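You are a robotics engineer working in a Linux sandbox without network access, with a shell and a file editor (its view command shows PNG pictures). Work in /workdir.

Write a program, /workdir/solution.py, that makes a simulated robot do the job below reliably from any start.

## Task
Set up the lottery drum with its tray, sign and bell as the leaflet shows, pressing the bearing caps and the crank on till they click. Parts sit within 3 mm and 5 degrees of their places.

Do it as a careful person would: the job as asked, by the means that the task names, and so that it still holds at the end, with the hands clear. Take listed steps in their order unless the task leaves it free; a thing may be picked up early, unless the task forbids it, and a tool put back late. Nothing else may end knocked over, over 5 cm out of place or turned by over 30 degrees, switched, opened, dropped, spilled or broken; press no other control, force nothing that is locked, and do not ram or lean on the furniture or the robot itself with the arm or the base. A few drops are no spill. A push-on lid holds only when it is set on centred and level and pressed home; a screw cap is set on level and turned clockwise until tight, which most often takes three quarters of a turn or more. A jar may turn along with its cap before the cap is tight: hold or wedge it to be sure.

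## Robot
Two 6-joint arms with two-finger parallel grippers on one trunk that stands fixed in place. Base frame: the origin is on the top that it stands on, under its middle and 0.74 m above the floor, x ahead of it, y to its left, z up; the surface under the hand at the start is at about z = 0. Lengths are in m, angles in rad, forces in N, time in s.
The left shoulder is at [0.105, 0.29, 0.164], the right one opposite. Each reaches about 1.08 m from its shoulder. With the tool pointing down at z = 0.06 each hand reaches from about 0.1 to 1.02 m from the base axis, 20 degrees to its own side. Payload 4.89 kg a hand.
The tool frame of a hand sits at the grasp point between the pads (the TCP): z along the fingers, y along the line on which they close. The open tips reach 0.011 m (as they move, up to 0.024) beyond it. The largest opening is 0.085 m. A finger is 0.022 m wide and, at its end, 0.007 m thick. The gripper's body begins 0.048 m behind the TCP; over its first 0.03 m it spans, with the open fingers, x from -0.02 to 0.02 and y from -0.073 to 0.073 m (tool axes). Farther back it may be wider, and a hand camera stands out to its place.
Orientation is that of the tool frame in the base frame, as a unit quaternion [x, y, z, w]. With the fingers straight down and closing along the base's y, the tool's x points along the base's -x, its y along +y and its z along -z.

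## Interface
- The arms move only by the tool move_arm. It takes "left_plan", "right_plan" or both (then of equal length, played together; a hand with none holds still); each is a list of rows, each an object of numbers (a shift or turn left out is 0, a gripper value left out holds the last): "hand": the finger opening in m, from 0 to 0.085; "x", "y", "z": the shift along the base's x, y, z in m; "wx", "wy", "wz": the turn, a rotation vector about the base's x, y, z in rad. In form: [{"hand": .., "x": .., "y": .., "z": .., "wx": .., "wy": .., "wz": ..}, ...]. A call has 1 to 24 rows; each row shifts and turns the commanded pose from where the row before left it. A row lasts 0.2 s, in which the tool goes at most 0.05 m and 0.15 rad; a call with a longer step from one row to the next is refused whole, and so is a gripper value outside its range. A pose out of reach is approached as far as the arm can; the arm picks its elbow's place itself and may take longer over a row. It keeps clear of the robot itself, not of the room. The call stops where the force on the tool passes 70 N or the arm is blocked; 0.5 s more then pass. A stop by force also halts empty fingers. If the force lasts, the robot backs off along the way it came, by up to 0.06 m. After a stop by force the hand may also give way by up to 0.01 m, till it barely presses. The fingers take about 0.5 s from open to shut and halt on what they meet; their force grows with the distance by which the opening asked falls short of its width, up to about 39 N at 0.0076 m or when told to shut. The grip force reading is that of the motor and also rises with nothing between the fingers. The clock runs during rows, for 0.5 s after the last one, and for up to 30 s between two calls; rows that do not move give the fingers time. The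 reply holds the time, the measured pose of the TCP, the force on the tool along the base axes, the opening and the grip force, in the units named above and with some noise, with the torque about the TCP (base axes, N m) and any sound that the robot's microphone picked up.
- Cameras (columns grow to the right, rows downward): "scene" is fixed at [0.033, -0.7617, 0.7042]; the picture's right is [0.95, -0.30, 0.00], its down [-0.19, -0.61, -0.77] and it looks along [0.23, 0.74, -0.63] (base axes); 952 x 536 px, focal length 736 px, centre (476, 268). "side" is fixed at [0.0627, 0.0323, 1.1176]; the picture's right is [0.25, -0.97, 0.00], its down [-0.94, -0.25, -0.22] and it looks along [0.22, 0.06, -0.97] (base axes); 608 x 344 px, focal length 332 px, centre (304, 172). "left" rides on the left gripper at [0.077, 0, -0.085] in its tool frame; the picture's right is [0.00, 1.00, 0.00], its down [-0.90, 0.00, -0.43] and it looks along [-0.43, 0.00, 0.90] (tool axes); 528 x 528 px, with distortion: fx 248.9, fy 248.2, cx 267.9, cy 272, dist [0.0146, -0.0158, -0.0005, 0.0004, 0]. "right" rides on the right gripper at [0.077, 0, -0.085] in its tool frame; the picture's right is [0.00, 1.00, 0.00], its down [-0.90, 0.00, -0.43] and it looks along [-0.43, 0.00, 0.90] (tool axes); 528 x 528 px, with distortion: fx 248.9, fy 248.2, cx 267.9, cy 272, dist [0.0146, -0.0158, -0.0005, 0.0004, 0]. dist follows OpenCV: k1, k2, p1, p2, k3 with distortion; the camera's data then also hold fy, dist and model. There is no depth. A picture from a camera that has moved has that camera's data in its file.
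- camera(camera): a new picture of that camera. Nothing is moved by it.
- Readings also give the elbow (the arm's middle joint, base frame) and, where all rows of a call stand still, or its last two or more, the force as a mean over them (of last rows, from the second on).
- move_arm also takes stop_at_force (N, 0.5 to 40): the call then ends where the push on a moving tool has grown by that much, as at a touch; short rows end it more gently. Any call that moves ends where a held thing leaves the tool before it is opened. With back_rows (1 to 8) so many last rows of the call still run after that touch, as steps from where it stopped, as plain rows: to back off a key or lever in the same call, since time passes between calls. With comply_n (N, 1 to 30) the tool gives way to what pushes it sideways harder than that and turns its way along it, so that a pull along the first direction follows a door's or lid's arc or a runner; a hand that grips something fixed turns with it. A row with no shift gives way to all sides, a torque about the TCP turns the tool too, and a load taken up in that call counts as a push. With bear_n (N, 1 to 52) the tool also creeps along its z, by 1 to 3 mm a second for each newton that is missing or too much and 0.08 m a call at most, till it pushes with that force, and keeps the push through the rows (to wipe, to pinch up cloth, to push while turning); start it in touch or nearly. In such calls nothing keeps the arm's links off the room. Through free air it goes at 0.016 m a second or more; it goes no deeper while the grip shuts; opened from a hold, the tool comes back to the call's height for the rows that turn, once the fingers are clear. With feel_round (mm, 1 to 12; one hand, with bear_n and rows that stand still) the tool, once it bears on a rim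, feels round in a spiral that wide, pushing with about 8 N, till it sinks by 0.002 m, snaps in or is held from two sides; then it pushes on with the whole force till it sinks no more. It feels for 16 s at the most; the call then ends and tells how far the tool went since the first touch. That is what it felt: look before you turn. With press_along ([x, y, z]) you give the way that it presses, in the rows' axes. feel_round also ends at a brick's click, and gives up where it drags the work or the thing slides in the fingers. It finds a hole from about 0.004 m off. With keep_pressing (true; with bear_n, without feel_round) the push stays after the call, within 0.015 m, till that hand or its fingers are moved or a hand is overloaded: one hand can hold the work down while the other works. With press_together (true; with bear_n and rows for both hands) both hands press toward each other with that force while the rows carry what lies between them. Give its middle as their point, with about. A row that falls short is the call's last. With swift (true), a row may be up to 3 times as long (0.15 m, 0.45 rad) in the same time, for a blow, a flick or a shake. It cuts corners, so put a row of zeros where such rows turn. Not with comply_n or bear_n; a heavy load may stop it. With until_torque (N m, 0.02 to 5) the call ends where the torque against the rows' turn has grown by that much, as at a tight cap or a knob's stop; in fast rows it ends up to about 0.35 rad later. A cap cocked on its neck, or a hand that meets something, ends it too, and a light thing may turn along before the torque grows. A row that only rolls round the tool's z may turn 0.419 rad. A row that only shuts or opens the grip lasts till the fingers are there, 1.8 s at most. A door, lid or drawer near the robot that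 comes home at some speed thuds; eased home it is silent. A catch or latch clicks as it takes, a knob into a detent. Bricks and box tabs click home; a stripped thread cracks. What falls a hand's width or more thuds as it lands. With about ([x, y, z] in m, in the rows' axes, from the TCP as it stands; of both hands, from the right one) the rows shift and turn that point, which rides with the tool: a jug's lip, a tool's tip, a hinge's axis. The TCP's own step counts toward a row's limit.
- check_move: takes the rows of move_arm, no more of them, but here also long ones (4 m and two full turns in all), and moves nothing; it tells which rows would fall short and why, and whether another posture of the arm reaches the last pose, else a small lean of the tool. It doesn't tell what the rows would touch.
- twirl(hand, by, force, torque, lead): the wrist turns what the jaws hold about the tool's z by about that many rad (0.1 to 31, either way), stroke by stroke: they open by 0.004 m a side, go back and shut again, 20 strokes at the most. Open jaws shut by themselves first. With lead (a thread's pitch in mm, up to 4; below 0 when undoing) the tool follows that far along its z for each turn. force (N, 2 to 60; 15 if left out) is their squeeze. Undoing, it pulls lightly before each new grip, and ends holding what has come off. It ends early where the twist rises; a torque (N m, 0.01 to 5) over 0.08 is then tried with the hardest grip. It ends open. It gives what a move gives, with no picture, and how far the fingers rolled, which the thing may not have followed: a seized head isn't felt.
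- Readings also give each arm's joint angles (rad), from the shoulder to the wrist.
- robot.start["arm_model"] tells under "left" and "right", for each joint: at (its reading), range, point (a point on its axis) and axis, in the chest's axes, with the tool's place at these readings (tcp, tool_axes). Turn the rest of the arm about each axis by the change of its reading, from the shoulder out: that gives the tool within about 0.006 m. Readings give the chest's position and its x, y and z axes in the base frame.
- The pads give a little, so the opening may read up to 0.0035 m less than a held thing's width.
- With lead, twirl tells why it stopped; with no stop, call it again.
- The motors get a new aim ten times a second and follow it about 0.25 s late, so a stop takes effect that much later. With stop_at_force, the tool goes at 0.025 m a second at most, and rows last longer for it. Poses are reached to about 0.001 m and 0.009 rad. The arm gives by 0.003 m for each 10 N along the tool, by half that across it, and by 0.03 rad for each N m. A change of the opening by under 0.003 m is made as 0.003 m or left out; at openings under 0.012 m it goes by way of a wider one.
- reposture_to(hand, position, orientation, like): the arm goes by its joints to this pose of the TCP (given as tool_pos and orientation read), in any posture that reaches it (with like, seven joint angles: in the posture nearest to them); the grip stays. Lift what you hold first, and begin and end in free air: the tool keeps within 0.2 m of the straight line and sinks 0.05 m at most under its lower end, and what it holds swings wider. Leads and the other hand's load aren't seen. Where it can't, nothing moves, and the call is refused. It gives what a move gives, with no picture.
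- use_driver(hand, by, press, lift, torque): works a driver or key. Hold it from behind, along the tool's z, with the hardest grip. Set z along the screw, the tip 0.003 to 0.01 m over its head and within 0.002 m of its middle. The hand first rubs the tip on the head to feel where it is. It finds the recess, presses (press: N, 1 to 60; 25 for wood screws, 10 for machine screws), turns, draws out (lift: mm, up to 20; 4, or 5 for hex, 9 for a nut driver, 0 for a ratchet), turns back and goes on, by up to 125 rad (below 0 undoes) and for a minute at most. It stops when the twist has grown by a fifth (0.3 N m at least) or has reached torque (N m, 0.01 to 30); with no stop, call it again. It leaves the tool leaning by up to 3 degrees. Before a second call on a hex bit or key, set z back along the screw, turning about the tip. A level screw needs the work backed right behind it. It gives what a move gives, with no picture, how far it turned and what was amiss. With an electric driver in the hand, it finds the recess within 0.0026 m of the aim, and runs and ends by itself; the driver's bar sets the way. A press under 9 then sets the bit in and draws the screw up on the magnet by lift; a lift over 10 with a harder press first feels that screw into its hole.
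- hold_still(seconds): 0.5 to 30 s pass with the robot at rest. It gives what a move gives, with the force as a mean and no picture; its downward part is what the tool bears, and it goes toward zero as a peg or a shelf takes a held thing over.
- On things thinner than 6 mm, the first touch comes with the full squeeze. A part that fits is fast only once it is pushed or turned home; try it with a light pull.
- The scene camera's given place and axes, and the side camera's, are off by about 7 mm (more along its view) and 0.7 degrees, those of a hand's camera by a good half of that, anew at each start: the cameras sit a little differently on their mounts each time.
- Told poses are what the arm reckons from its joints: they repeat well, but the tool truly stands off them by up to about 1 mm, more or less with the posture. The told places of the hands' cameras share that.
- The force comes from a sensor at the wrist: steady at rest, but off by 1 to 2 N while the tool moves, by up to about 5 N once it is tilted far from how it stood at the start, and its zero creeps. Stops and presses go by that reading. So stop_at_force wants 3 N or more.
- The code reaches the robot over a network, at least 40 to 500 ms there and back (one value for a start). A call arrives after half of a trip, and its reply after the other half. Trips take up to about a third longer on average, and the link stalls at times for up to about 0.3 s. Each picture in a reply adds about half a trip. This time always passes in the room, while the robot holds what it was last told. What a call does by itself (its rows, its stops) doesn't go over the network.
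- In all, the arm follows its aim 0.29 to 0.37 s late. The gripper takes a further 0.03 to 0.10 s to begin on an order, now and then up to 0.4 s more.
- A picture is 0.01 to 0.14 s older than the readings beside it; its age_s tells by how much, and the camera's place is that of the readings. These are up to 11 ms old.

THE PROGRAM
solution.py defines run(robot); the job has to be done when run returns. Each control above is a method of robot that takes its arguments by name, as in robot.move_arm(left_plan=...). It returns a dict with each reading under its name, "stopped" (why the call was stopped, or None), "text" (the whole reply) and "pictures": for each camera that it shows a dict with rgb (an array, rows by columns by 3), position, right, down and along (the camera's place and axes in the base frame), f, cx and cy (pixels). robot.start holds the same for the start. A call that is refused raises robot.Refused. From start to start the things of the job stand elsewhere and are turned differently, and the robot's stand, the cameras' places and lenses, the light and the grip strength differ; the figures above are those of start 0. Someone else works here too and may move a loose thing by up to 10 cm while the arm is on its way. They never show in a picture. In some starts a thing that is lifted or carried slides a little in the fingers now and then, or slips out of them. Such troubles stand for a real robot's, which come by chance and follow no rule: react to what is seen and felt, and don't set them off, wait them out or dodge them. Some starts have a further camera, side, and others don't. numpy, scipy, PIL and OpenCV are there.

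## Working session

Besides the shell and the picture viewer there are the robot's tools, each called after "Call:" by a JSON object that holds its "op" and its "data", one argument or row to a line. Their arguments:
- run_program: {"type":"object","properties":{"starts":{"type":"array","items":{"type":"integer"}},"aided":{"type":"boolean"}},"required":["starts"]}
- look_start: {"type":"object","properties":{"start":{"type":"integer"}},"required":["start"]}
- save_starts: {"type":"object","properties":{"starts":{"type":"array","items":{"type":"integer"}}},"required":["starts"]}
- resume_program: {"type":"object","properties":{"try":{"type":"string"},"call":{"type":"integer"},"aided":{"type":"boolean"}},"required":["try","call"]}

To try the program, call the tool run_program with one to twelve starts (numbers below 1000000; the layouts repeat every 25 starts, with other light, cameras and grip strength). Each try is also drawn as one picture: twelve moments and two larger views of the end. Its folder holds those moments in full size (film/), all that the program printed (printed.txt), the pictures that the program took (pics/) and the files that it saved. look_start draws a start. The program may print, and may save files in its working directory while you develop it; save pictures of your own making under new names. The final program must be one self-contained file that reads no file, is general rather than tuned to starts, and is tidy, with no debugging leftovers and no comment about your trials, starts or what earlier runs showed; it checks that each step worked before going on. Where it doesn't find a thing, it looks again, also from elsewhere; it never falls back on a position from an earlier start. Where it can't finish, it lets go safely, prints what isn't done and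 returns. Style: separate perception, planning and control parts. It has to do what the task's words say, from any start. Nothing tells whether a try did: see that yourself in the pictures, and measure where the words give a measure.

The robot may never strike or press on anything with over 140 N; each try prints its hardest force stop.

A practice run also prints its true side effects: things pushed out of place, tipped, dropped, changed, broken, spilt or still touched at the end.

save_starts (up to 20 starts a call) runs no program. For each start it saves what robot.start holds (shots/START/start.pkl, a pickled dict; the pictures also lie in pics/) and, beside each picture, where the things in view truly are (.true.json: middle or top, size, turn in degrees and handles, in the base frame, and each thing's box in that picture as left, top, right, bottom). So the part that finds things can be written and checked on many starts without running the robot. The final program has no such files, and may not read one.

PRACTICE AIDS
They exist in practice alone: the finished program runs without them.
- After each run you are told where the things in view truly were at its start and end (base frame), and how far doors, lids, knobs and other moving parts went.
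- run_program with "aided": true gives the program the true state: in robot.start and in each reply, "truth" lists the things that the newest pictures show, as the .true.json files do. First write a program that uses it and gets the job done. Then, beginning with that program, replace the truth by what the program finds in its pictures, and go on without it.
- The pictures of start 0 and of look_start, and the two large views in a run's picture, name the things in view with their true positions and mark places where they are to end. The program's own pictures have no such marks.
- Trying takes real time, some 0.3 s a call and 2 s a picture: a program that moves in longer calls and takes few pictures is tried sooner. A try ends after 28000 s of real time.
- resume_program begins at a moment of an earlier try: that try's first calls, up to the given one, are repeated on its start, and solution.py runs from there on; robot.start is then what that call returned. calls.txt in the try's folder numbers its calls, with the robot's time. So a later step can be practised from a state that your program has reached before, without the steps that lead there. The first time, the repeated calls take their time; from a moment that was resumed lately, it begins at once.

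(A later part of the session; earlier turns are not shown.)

View /workdir/tmp/m0.png

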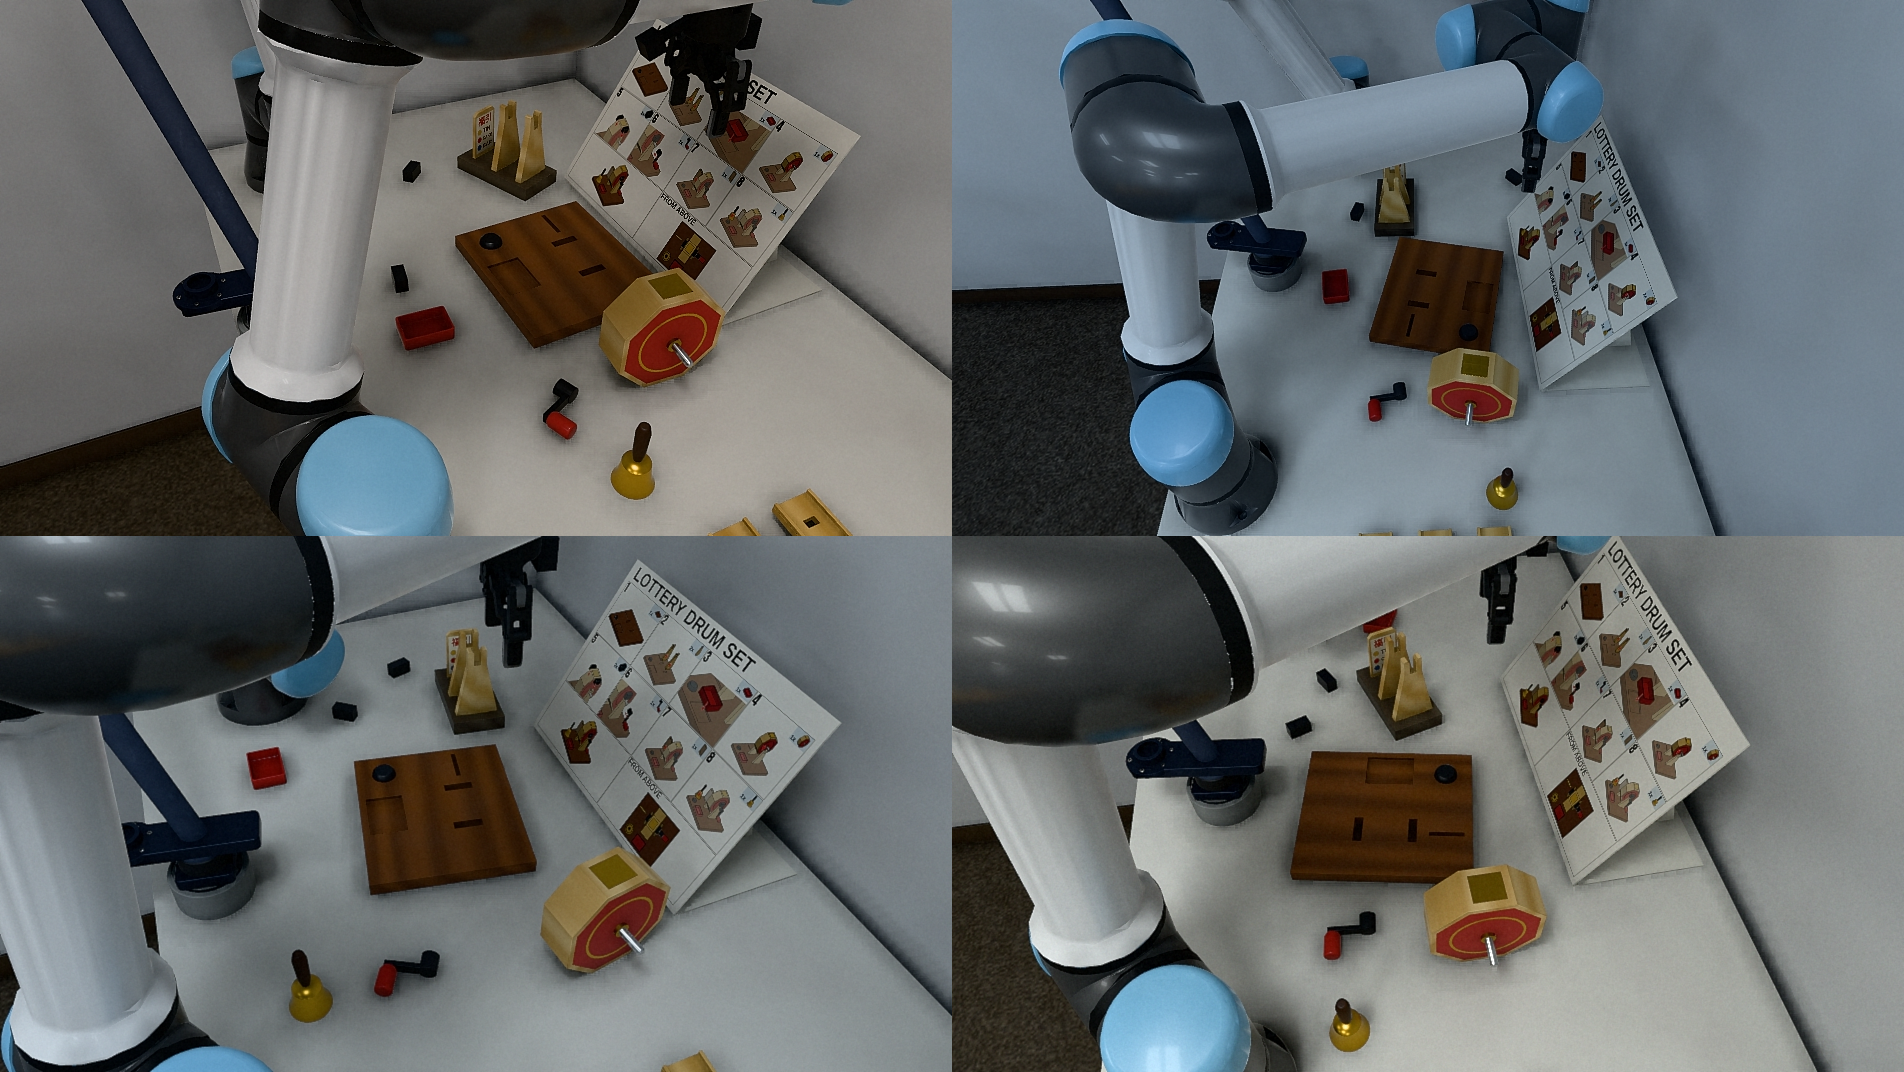

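View /workdir/tmp/m1.png

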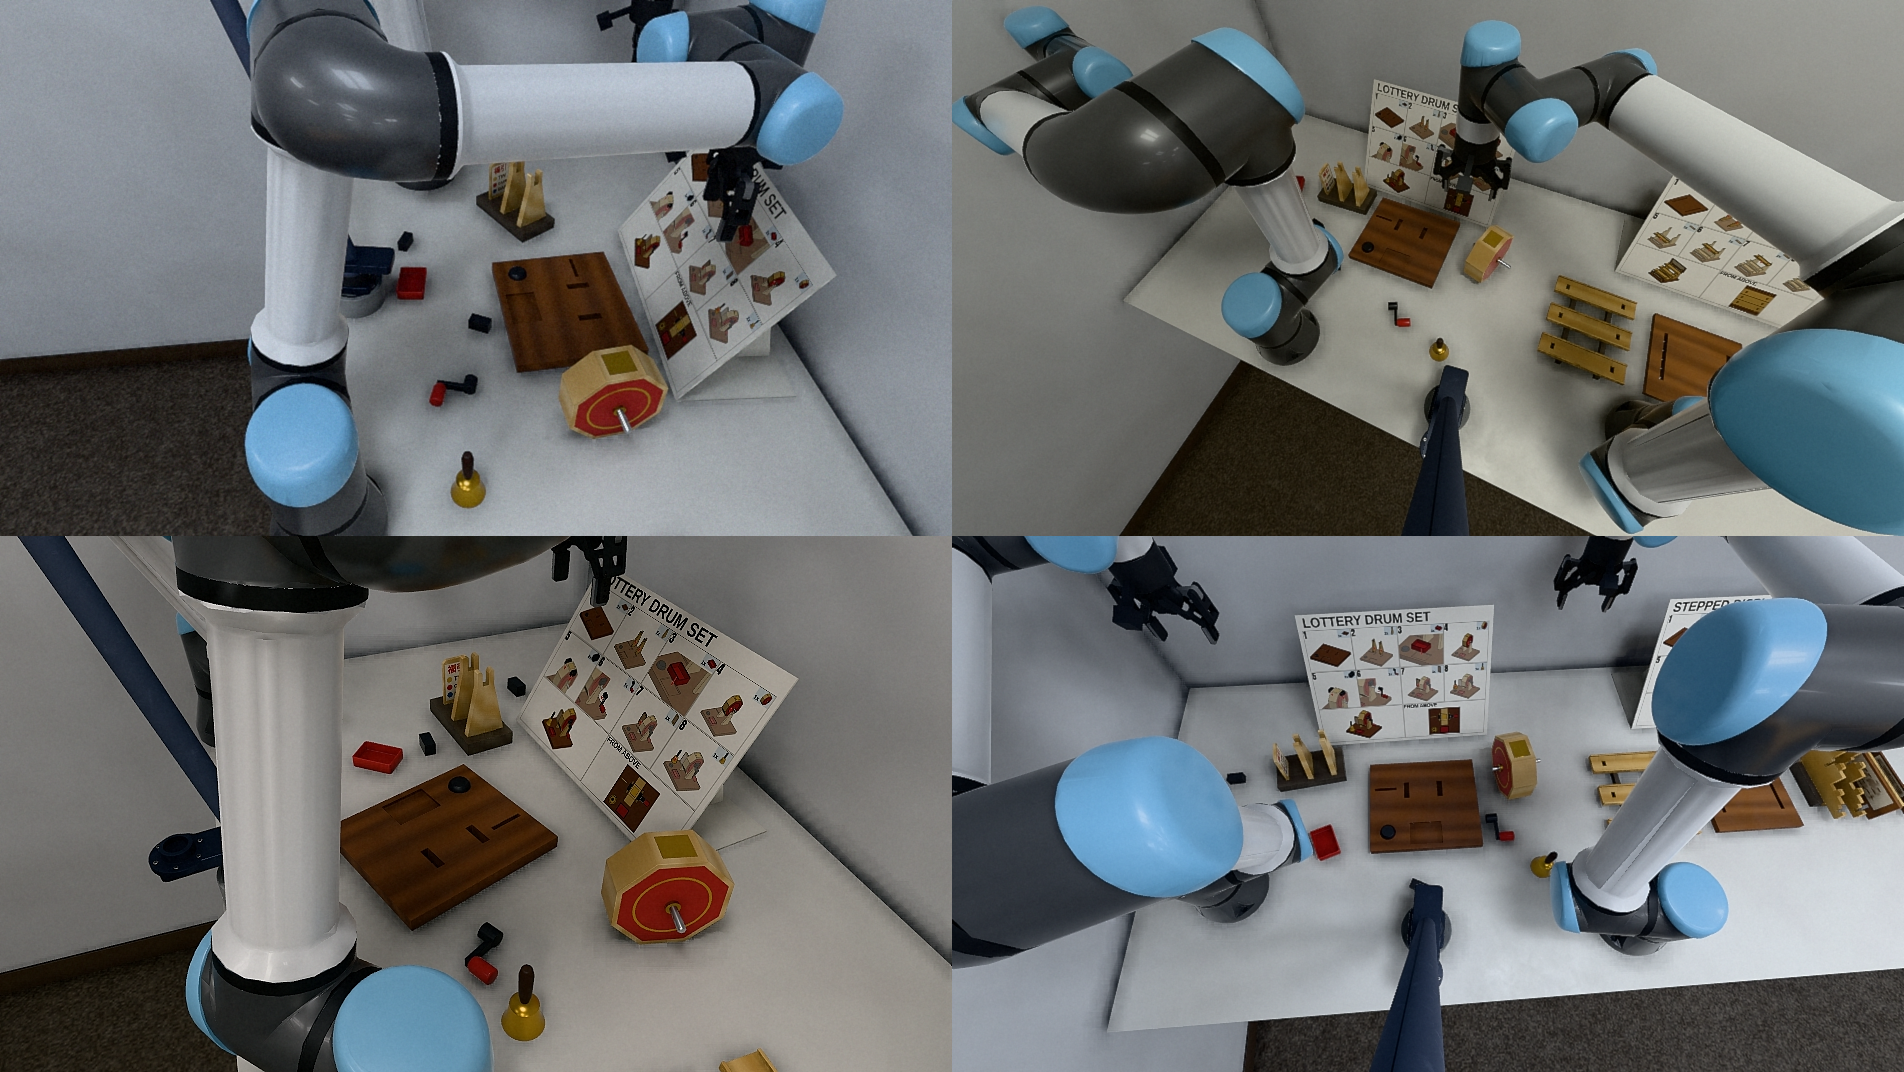

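View /workdir/tmp/m2.png

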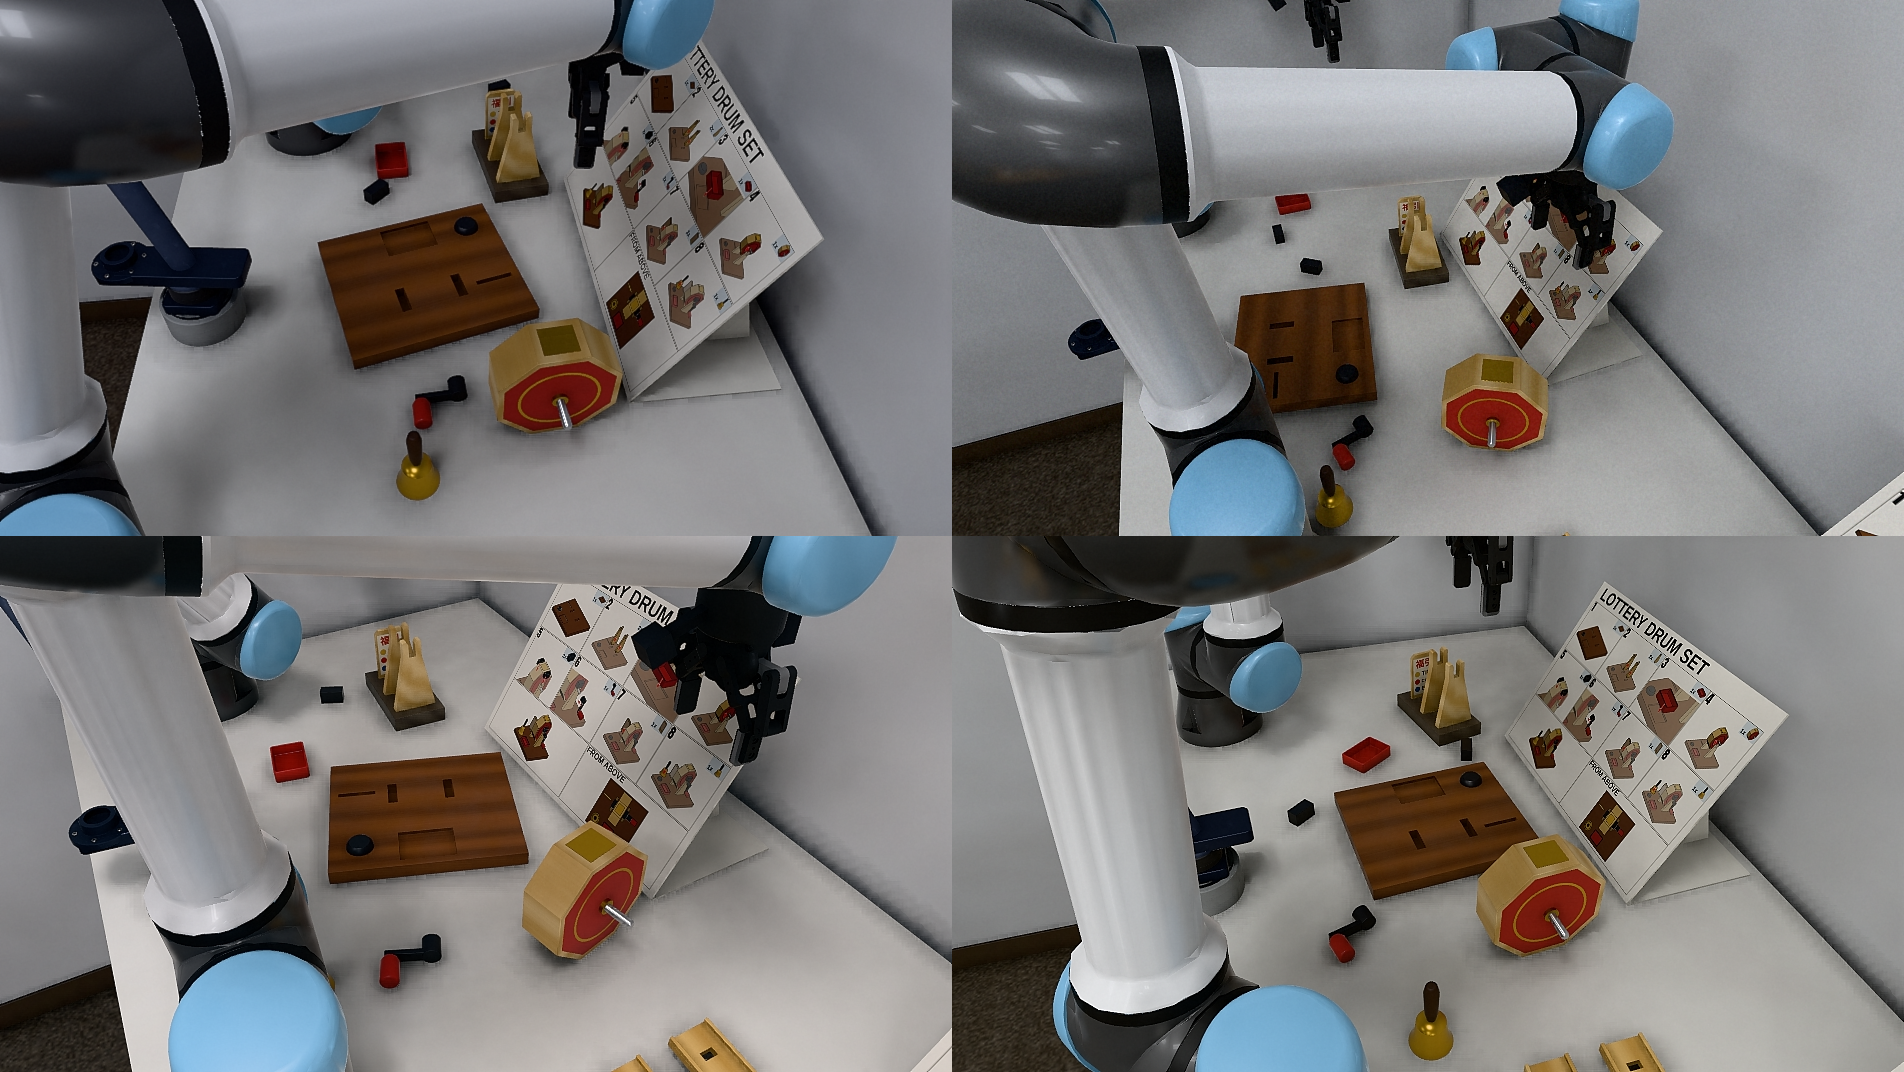

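```bash
cd /workdir; cat > tmp/explib.py <<'E'
import numpy as np, json, pickle, time
from scipy.spatial.transform import Rotation as Rot
from PIL import Image
def Rz(a): return Rot.from_rotvec([0,0,a]).as_matrix()
def Ry(a): return Rot.from_rotvec([0,a,0]).as_matrix()
def Rx(a): return Rot.from_rotvec([a,0,0]).as_matrix()
DOWN=np.diag([-1.,1,-1])
CAMP=np.array([0.077,0,-0.085]); CAMA=np.array([-0.4305,0,0.9026])
class X:
    def __init__(s,robot):
        s.r=robot; s.last=robot.start; s.n=0
    def pose(s,h):
        return np.array(s.last[h+'_tool_pos']), Rot.from_quat(s.last[h+'_orientation']).as_matrix()
    def go(s,h,p,R=None,hand=None,step=0.045,**kw):
        p0,R0=s.pose(h)
        if R is None: R=R0
        d=np.array(p)-p0; w=Rot.from_matrix(R@R0.T).as_rotvec()
        n=max(1,int(np.ceil(max(np.linalg.norm(d)/step,np.linalg.norm(w)/0.14))))
        row=dict(zip(['x','y','z','wx','wy','wz'],map(float,np.r_[d,w]/n)))
        if hand is not None: row['hand']=hand
        while n>0:
            k=min(n,24); n-=k
            s.last=s.r.move_arm(**{h+'_plan':[row]*k},**kw)
            if s.last['stopped']: print('STOP',s.last['stopped']); break
        p1,R1=s.pose(h)
        print('go',h,np.round(p,4),'err',np.round((p1-p)*1000,1),np.round(np.degrees(Rot.from_matrix(R1@R.T).as_rotvec()),2),list(s.last.get('pictures',{})), s.last['clock'])
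        return s.last
    def look(s,h,target,dist,yaw,tilt,name):
        # tilt: angle of the camera's axis from straight down
        R=Rz(yaw)@Ry(-(tilt-np.arcsin(0.4305)))@DOWN
        c=np.array(target)-dist*(R@CAMA)
        s.go(h,c-R@CAMP,R)
        return s.snap(h,name)
    def snap(s,h,name):
        r=s.r.camera(camera=h)
        p=r['pictures'][h]
        pickle.dump(dict(pic=p,truth=r.get('truth'),read={k:v for k,v in s.last.items() if k not in('pictures','truth')}),open(name+'.pkl','wb'))
        Image.fromarray(p['rgb']).save(name+'.png')
        return r
E
cat tmp/explib.py > solution.py; cat >> solution.py <<'E'
def run(robot):
    x=X(robot)
    print(robot.start['truth'])
    print([m for m in dir(robot) if not m.startswith('_')])
    x.go('right',[0.42,-0.03,0.3])
    print(x.last['text']); print(x.last.keys())
    c=np.array([0.641,0.052,0]); yaw=np.radians(6); u=Rz(yaw)
    k=0
    for up,(dx,z) in enumerate([(0.02,0.185),(-0.035,0.11)]):
        for dy in ([0.15,0.05,-0.05,-0.15] if up==0 else [-0.15,-0.05,0.05,0.15]):
            r=x.look('right',c+u@[dx,dy,z],0.17,yaw,np.radians(55),f'leaf{k}');k+=1
    print(r['text'], r.keys())
    x.look('right',c+u@[-0.07,0.1,0.05],0.19,yaw,np.radians(40),f'leaf8')
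    x.look('right',c+u@[-0.07,-0.1,0.05],0.19,yaw,np.radians(40),f'leaf9')
    x.look('right',c+u@[-0.0,0,0.17],0.30,yaw,np.radians(50),f'leaf10')
E
```

```text
(no output)
```

Call:
{"op": "run_program", "data": {
  "starts": [0],
  "aided": true
}}

```text
start 0: the program ran to its end; ended at 27 s after 23 calls; force stops 0; side effects: none; picture: runs/003_start0/film.png
truly, at the start (base frame, m): lottery drum base middle [0.409, 0.011, 0.016], turned -82.0 degrees; drum post middle [0.43, 0.295, 0.074], turned 29.0 degrees; drum post middle [0.456, 0.247, 0.074], turned 29.0 degrees; lottery drum middle [0.452, -0.213, 0.069], turned 92.0 degrees; ball tray middle [0.188, -0.053, 0.01], turned 2.0 degrees; hand bell middle [0.348, -0.351, 0.048], turned -112.0 degrees; prize sign middle [0.403, 0.343, 0.06], turned 29.0 degrees; bearing cap middle [0.179, 0.058, 0.011], turned -93.0 degrees; bearing cap middle [0.268, 0.34, 0.011], turned -128.0 degrees; drum crank middle [0.312, -0.241, 0.011], turned -150.0 degrees; lottery drum leaflet middle [0.641, 0.052, 0.133], turned -84.0 degrees; post rack middle [0.43, 0.295, 0.012], turned -61.0 degrees
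truly, at the end (base frame, m): lottery drum base middle [0.409, 0.011, 0.016], turned -82.0 degrees; drum post middle [0.43, 0.295, 0.074], turned 29.0 degrees; drum post middle [0.456, 0.247, 0.074], turned 29.0 degrees; lottery drum middle [0.452, -0.213, 0.069], turned 92.0 degrees; ball tray middle [0.188, -0.053, 0.01], turned 2.0 degrees; hand bell middle [0.348, -0.351, 0.048], turned -112.0 degrees; prize sign middle [0.403, 0.343, 0.06], turned 29.0 degrees; bearing cap middle [0.179, 0.058, 0.011], turned -93.0 degrees; bearing cap middle [0.268, 0.34, 0.011], turned -128.0 degrees; drum crank middle [0.312, -0.241, 0.011], turned -150.0 degrees; lottery drum leaflet middle [0.641, 0.052, 0.133], turned -84.0 degrees; post rack middle [0.43, 0.295, 0.012], turned -61.0 degrees
'size': [0.42, 0.193, 0.265], 'yaw': -84.0, 'tilt': 0, 'foot_top_z': [0.0, 0.265]}, {'name': 'post rack', 'centre': [0.43, 0.295, 0.012], 'size': [0.16, 0.085, 0.024], 'yaw': -61.0, 'tilt': 0, 'foot_top_z': [0.0, 0.024]}]
['Refused', 'start']
go right [ 0.42 -0.03  0.3 ] err [ 0.1 -0.1 -0.1] [ 0.   -0.11 -0.11] [] 1.7
clock: 1.7
left_tool_pos: [0.506, 0.4319, 0.2668]
left_orientation: [0.0, 1.0, 0.0, 0.0]
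left_wrist_force: [0.2, -0.2, 0.3]
left_moment: [0.04, 0.03, 0.0]
left_width: 0.0851
left_gripper_force: 0.0
left_joint angles: [-0.332, -0.14, 0.0, 1.906, 1.766, 1.571, -0.332]
left_elbow: [0.0071, 0.3941, 0.585]
right_tool_pos: [0.4201, -0.0301, 0.2999]
right_orientation: [0.001, 1.0, 0.0, 0.001]
right_wrist_force: [0.0, 0.1, 0.1]
right_moment: [-0.01, 0.01, 0.0]
right_width: 0.0851
right_gripper_force: 0.0
right_joint angles: [0.571, 0.056, 0.0, 1.634, 1.691, 1.571, 0.571]
right_elbow: [0.0761, -0.401, 0.5879]
right joints allow a turn about the tool's z of: [2.443, -3.491]
chest position: [-0.0002, -0.0001, 0.1639]
chest axes: [[1.0, -0.0001, 0.0], [0.0001, 1.0, 0.0], [0.0, 0.0, 1.0]]
dict_keys(['stopped', 'text', 'clock', 'left_tool_pos', 'left_orientation', 'left_wrist_force', 'left_moment', 'left_width', 'left_gripper_force', 'left_joint angles', 'left_elbow', 'right_tool_pos', 'right_orientation', 'right_wrist_force', 'right_moment', 'right_width', 'right_gripper_force', 'right_joint angles', 'right_elbow', "right joints allow a turn about the tool's z of", 'chest position', 'chest axes', 'truth', 'pictures'])
go right [0.615  0.2001 0.2464] err [-1.2 -0.1  0.4] [-0.14  0.25 -0.1 ] [] 4.0
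go right [0.6254 0.1006 0.2464] err [1.1 0.3 0.1] [ 0.32 -0.06  0.01] [] 6.2
go right [0.6359 0.0012 0.2464] err [-0.8  0.2  0.1] [-0.18 -0.08  0.11] [] 8.3
go right [ 0.6464 -0.0983  0.2464] err [ 0.8 -0.  -0.1] [-0.18 -0.08  0.11] [] 10.5
go right [ 0.5917 -0.104   0.1714] err [ 0.2 -0.3 -0.1] [0.41 0.28 0.04] [] 12.6
go right [ 0.5812 -0.0046  0.1714] err [-0.9  0.3 -0.1] [-0.38  0.02 -0.06] [] 14.8
go right [0.5707 0.0949 0.1714] err [-0.   0.   0.5] [ 0.1  -0.07 -0.05] [] 16.9
go right [0.5603 0.1943 0.1714] err [ 0.   0.1 -0.6] [-0.01 -0.07 -0.08] [] 19.1
taken dict_keys(['stopped', 'text', 'taken', 'truth', 'pictures'])
go right [0.5348 0.1414 0.1325] err [0.  0.4 0.6] [ 0.15 -0.11  0.15] [] 21.1
go right [ 0.5557 -0.0575  0.1325] err [-0.1 -0.8 -0.3] [0.26 0.02 0.16] [] 23.7
go right [0.5172 0.039  0.3174] err [ 0.1 -0.1 -0.8] [-0.28  0.09 -0.43] [] 26.3
```

```bash
cd /workdir; ls runs/003_start0 runs/003_start0/pics; cat runs/003_start0/calls.txt | cut -c1-200 | head; cat > tmp/grid.py <<'E'
import sys
from PIL import Image
out=sys.argv[1]; cols=int(sys.argv[2]); sc=float(sys.argv[3]); fs=sys.argv[4:]
ims=[Image.open(f).convert('RGB') for f in fs]
ims=[i.rotate(180) if i.size==(528,528) else i for i in ims]
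ims=[i.resize((int(i.width*sc),int(i.height*sc)),Image.LANCZOS) for i in ims]
w=max(i.width for i in ims);h=max(i.height for i in ims)
W=Image.new('RGB',(w*cols,h*((len(ims)+cols-1)//cols)))
for k,i in enumerate(ims): W.paste(i,((k%cols)*w,(k//cols)*h))
W.save(out)
E
cd runs/003_start0; python3 - <<'E'
from PIL import Image
def crop(k): return Image.open(f'leaf{k}.png').rotate(180).crop((110,130,410,400)).resize((900,810),Image.LANCZOS)
for n,ks in enumerate([(0,1,2,3),(7,6,5,4),(8,9,10)]):
    W=Image.new('RGB',(1800,1620))
    for i,k in enumerate(ks): W.paste(crop(k),((i%2)*900,(i//2)*810))
    W.save(f'/workdir/tmp/l{n}.png')
E
```

```text
runs/003_start0:
calls.txt
film
film.png
leaf0.pkl
leaf0.png
leaf1.pkl
leaf1.png
leaf10.pkl
leaf10.png
leaf2.pkl
leaf2.png
leaf3.pkl
leaf3.png
leaf4.pkl
leaf4.png
leaf5.pkl
leaf5.png
leaf6.pkl
leaf6.png
leaf7.pkl
leaf7.png
leaf8.pkl
leaf8.png
leaf9.pkl
leaf9.png
pics
printed.txt
solution.py

runs/003_start0/pics:
000_left.json
000_left.png
000_right.json
000_right.png
000_scene.json
000_scene.png
000_side.json
000_side.png
003_right.json
003_right.png
006_right.json
006_right.png
008_right.json
008_right.png
010_right.json
010_right.png
013_right.json
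013_right.png
015_right.json
015_right.png
017_right.json
017_right.png
020_right.json
020_right.png
022_right.json
022_right.png
024_right.json
024_right.png
027_right.json
027_right.png
1 1.7 s move_arm
2 4.0 s move_arm
3 4.4 s camera
4 6.2 s move_arm
5 6.5 s camera
6 8.3 s move_arm
7 8.6 s camera
8 10.5 s move_arm
9 10.7 s camera
10 12.6 s move_arm
```

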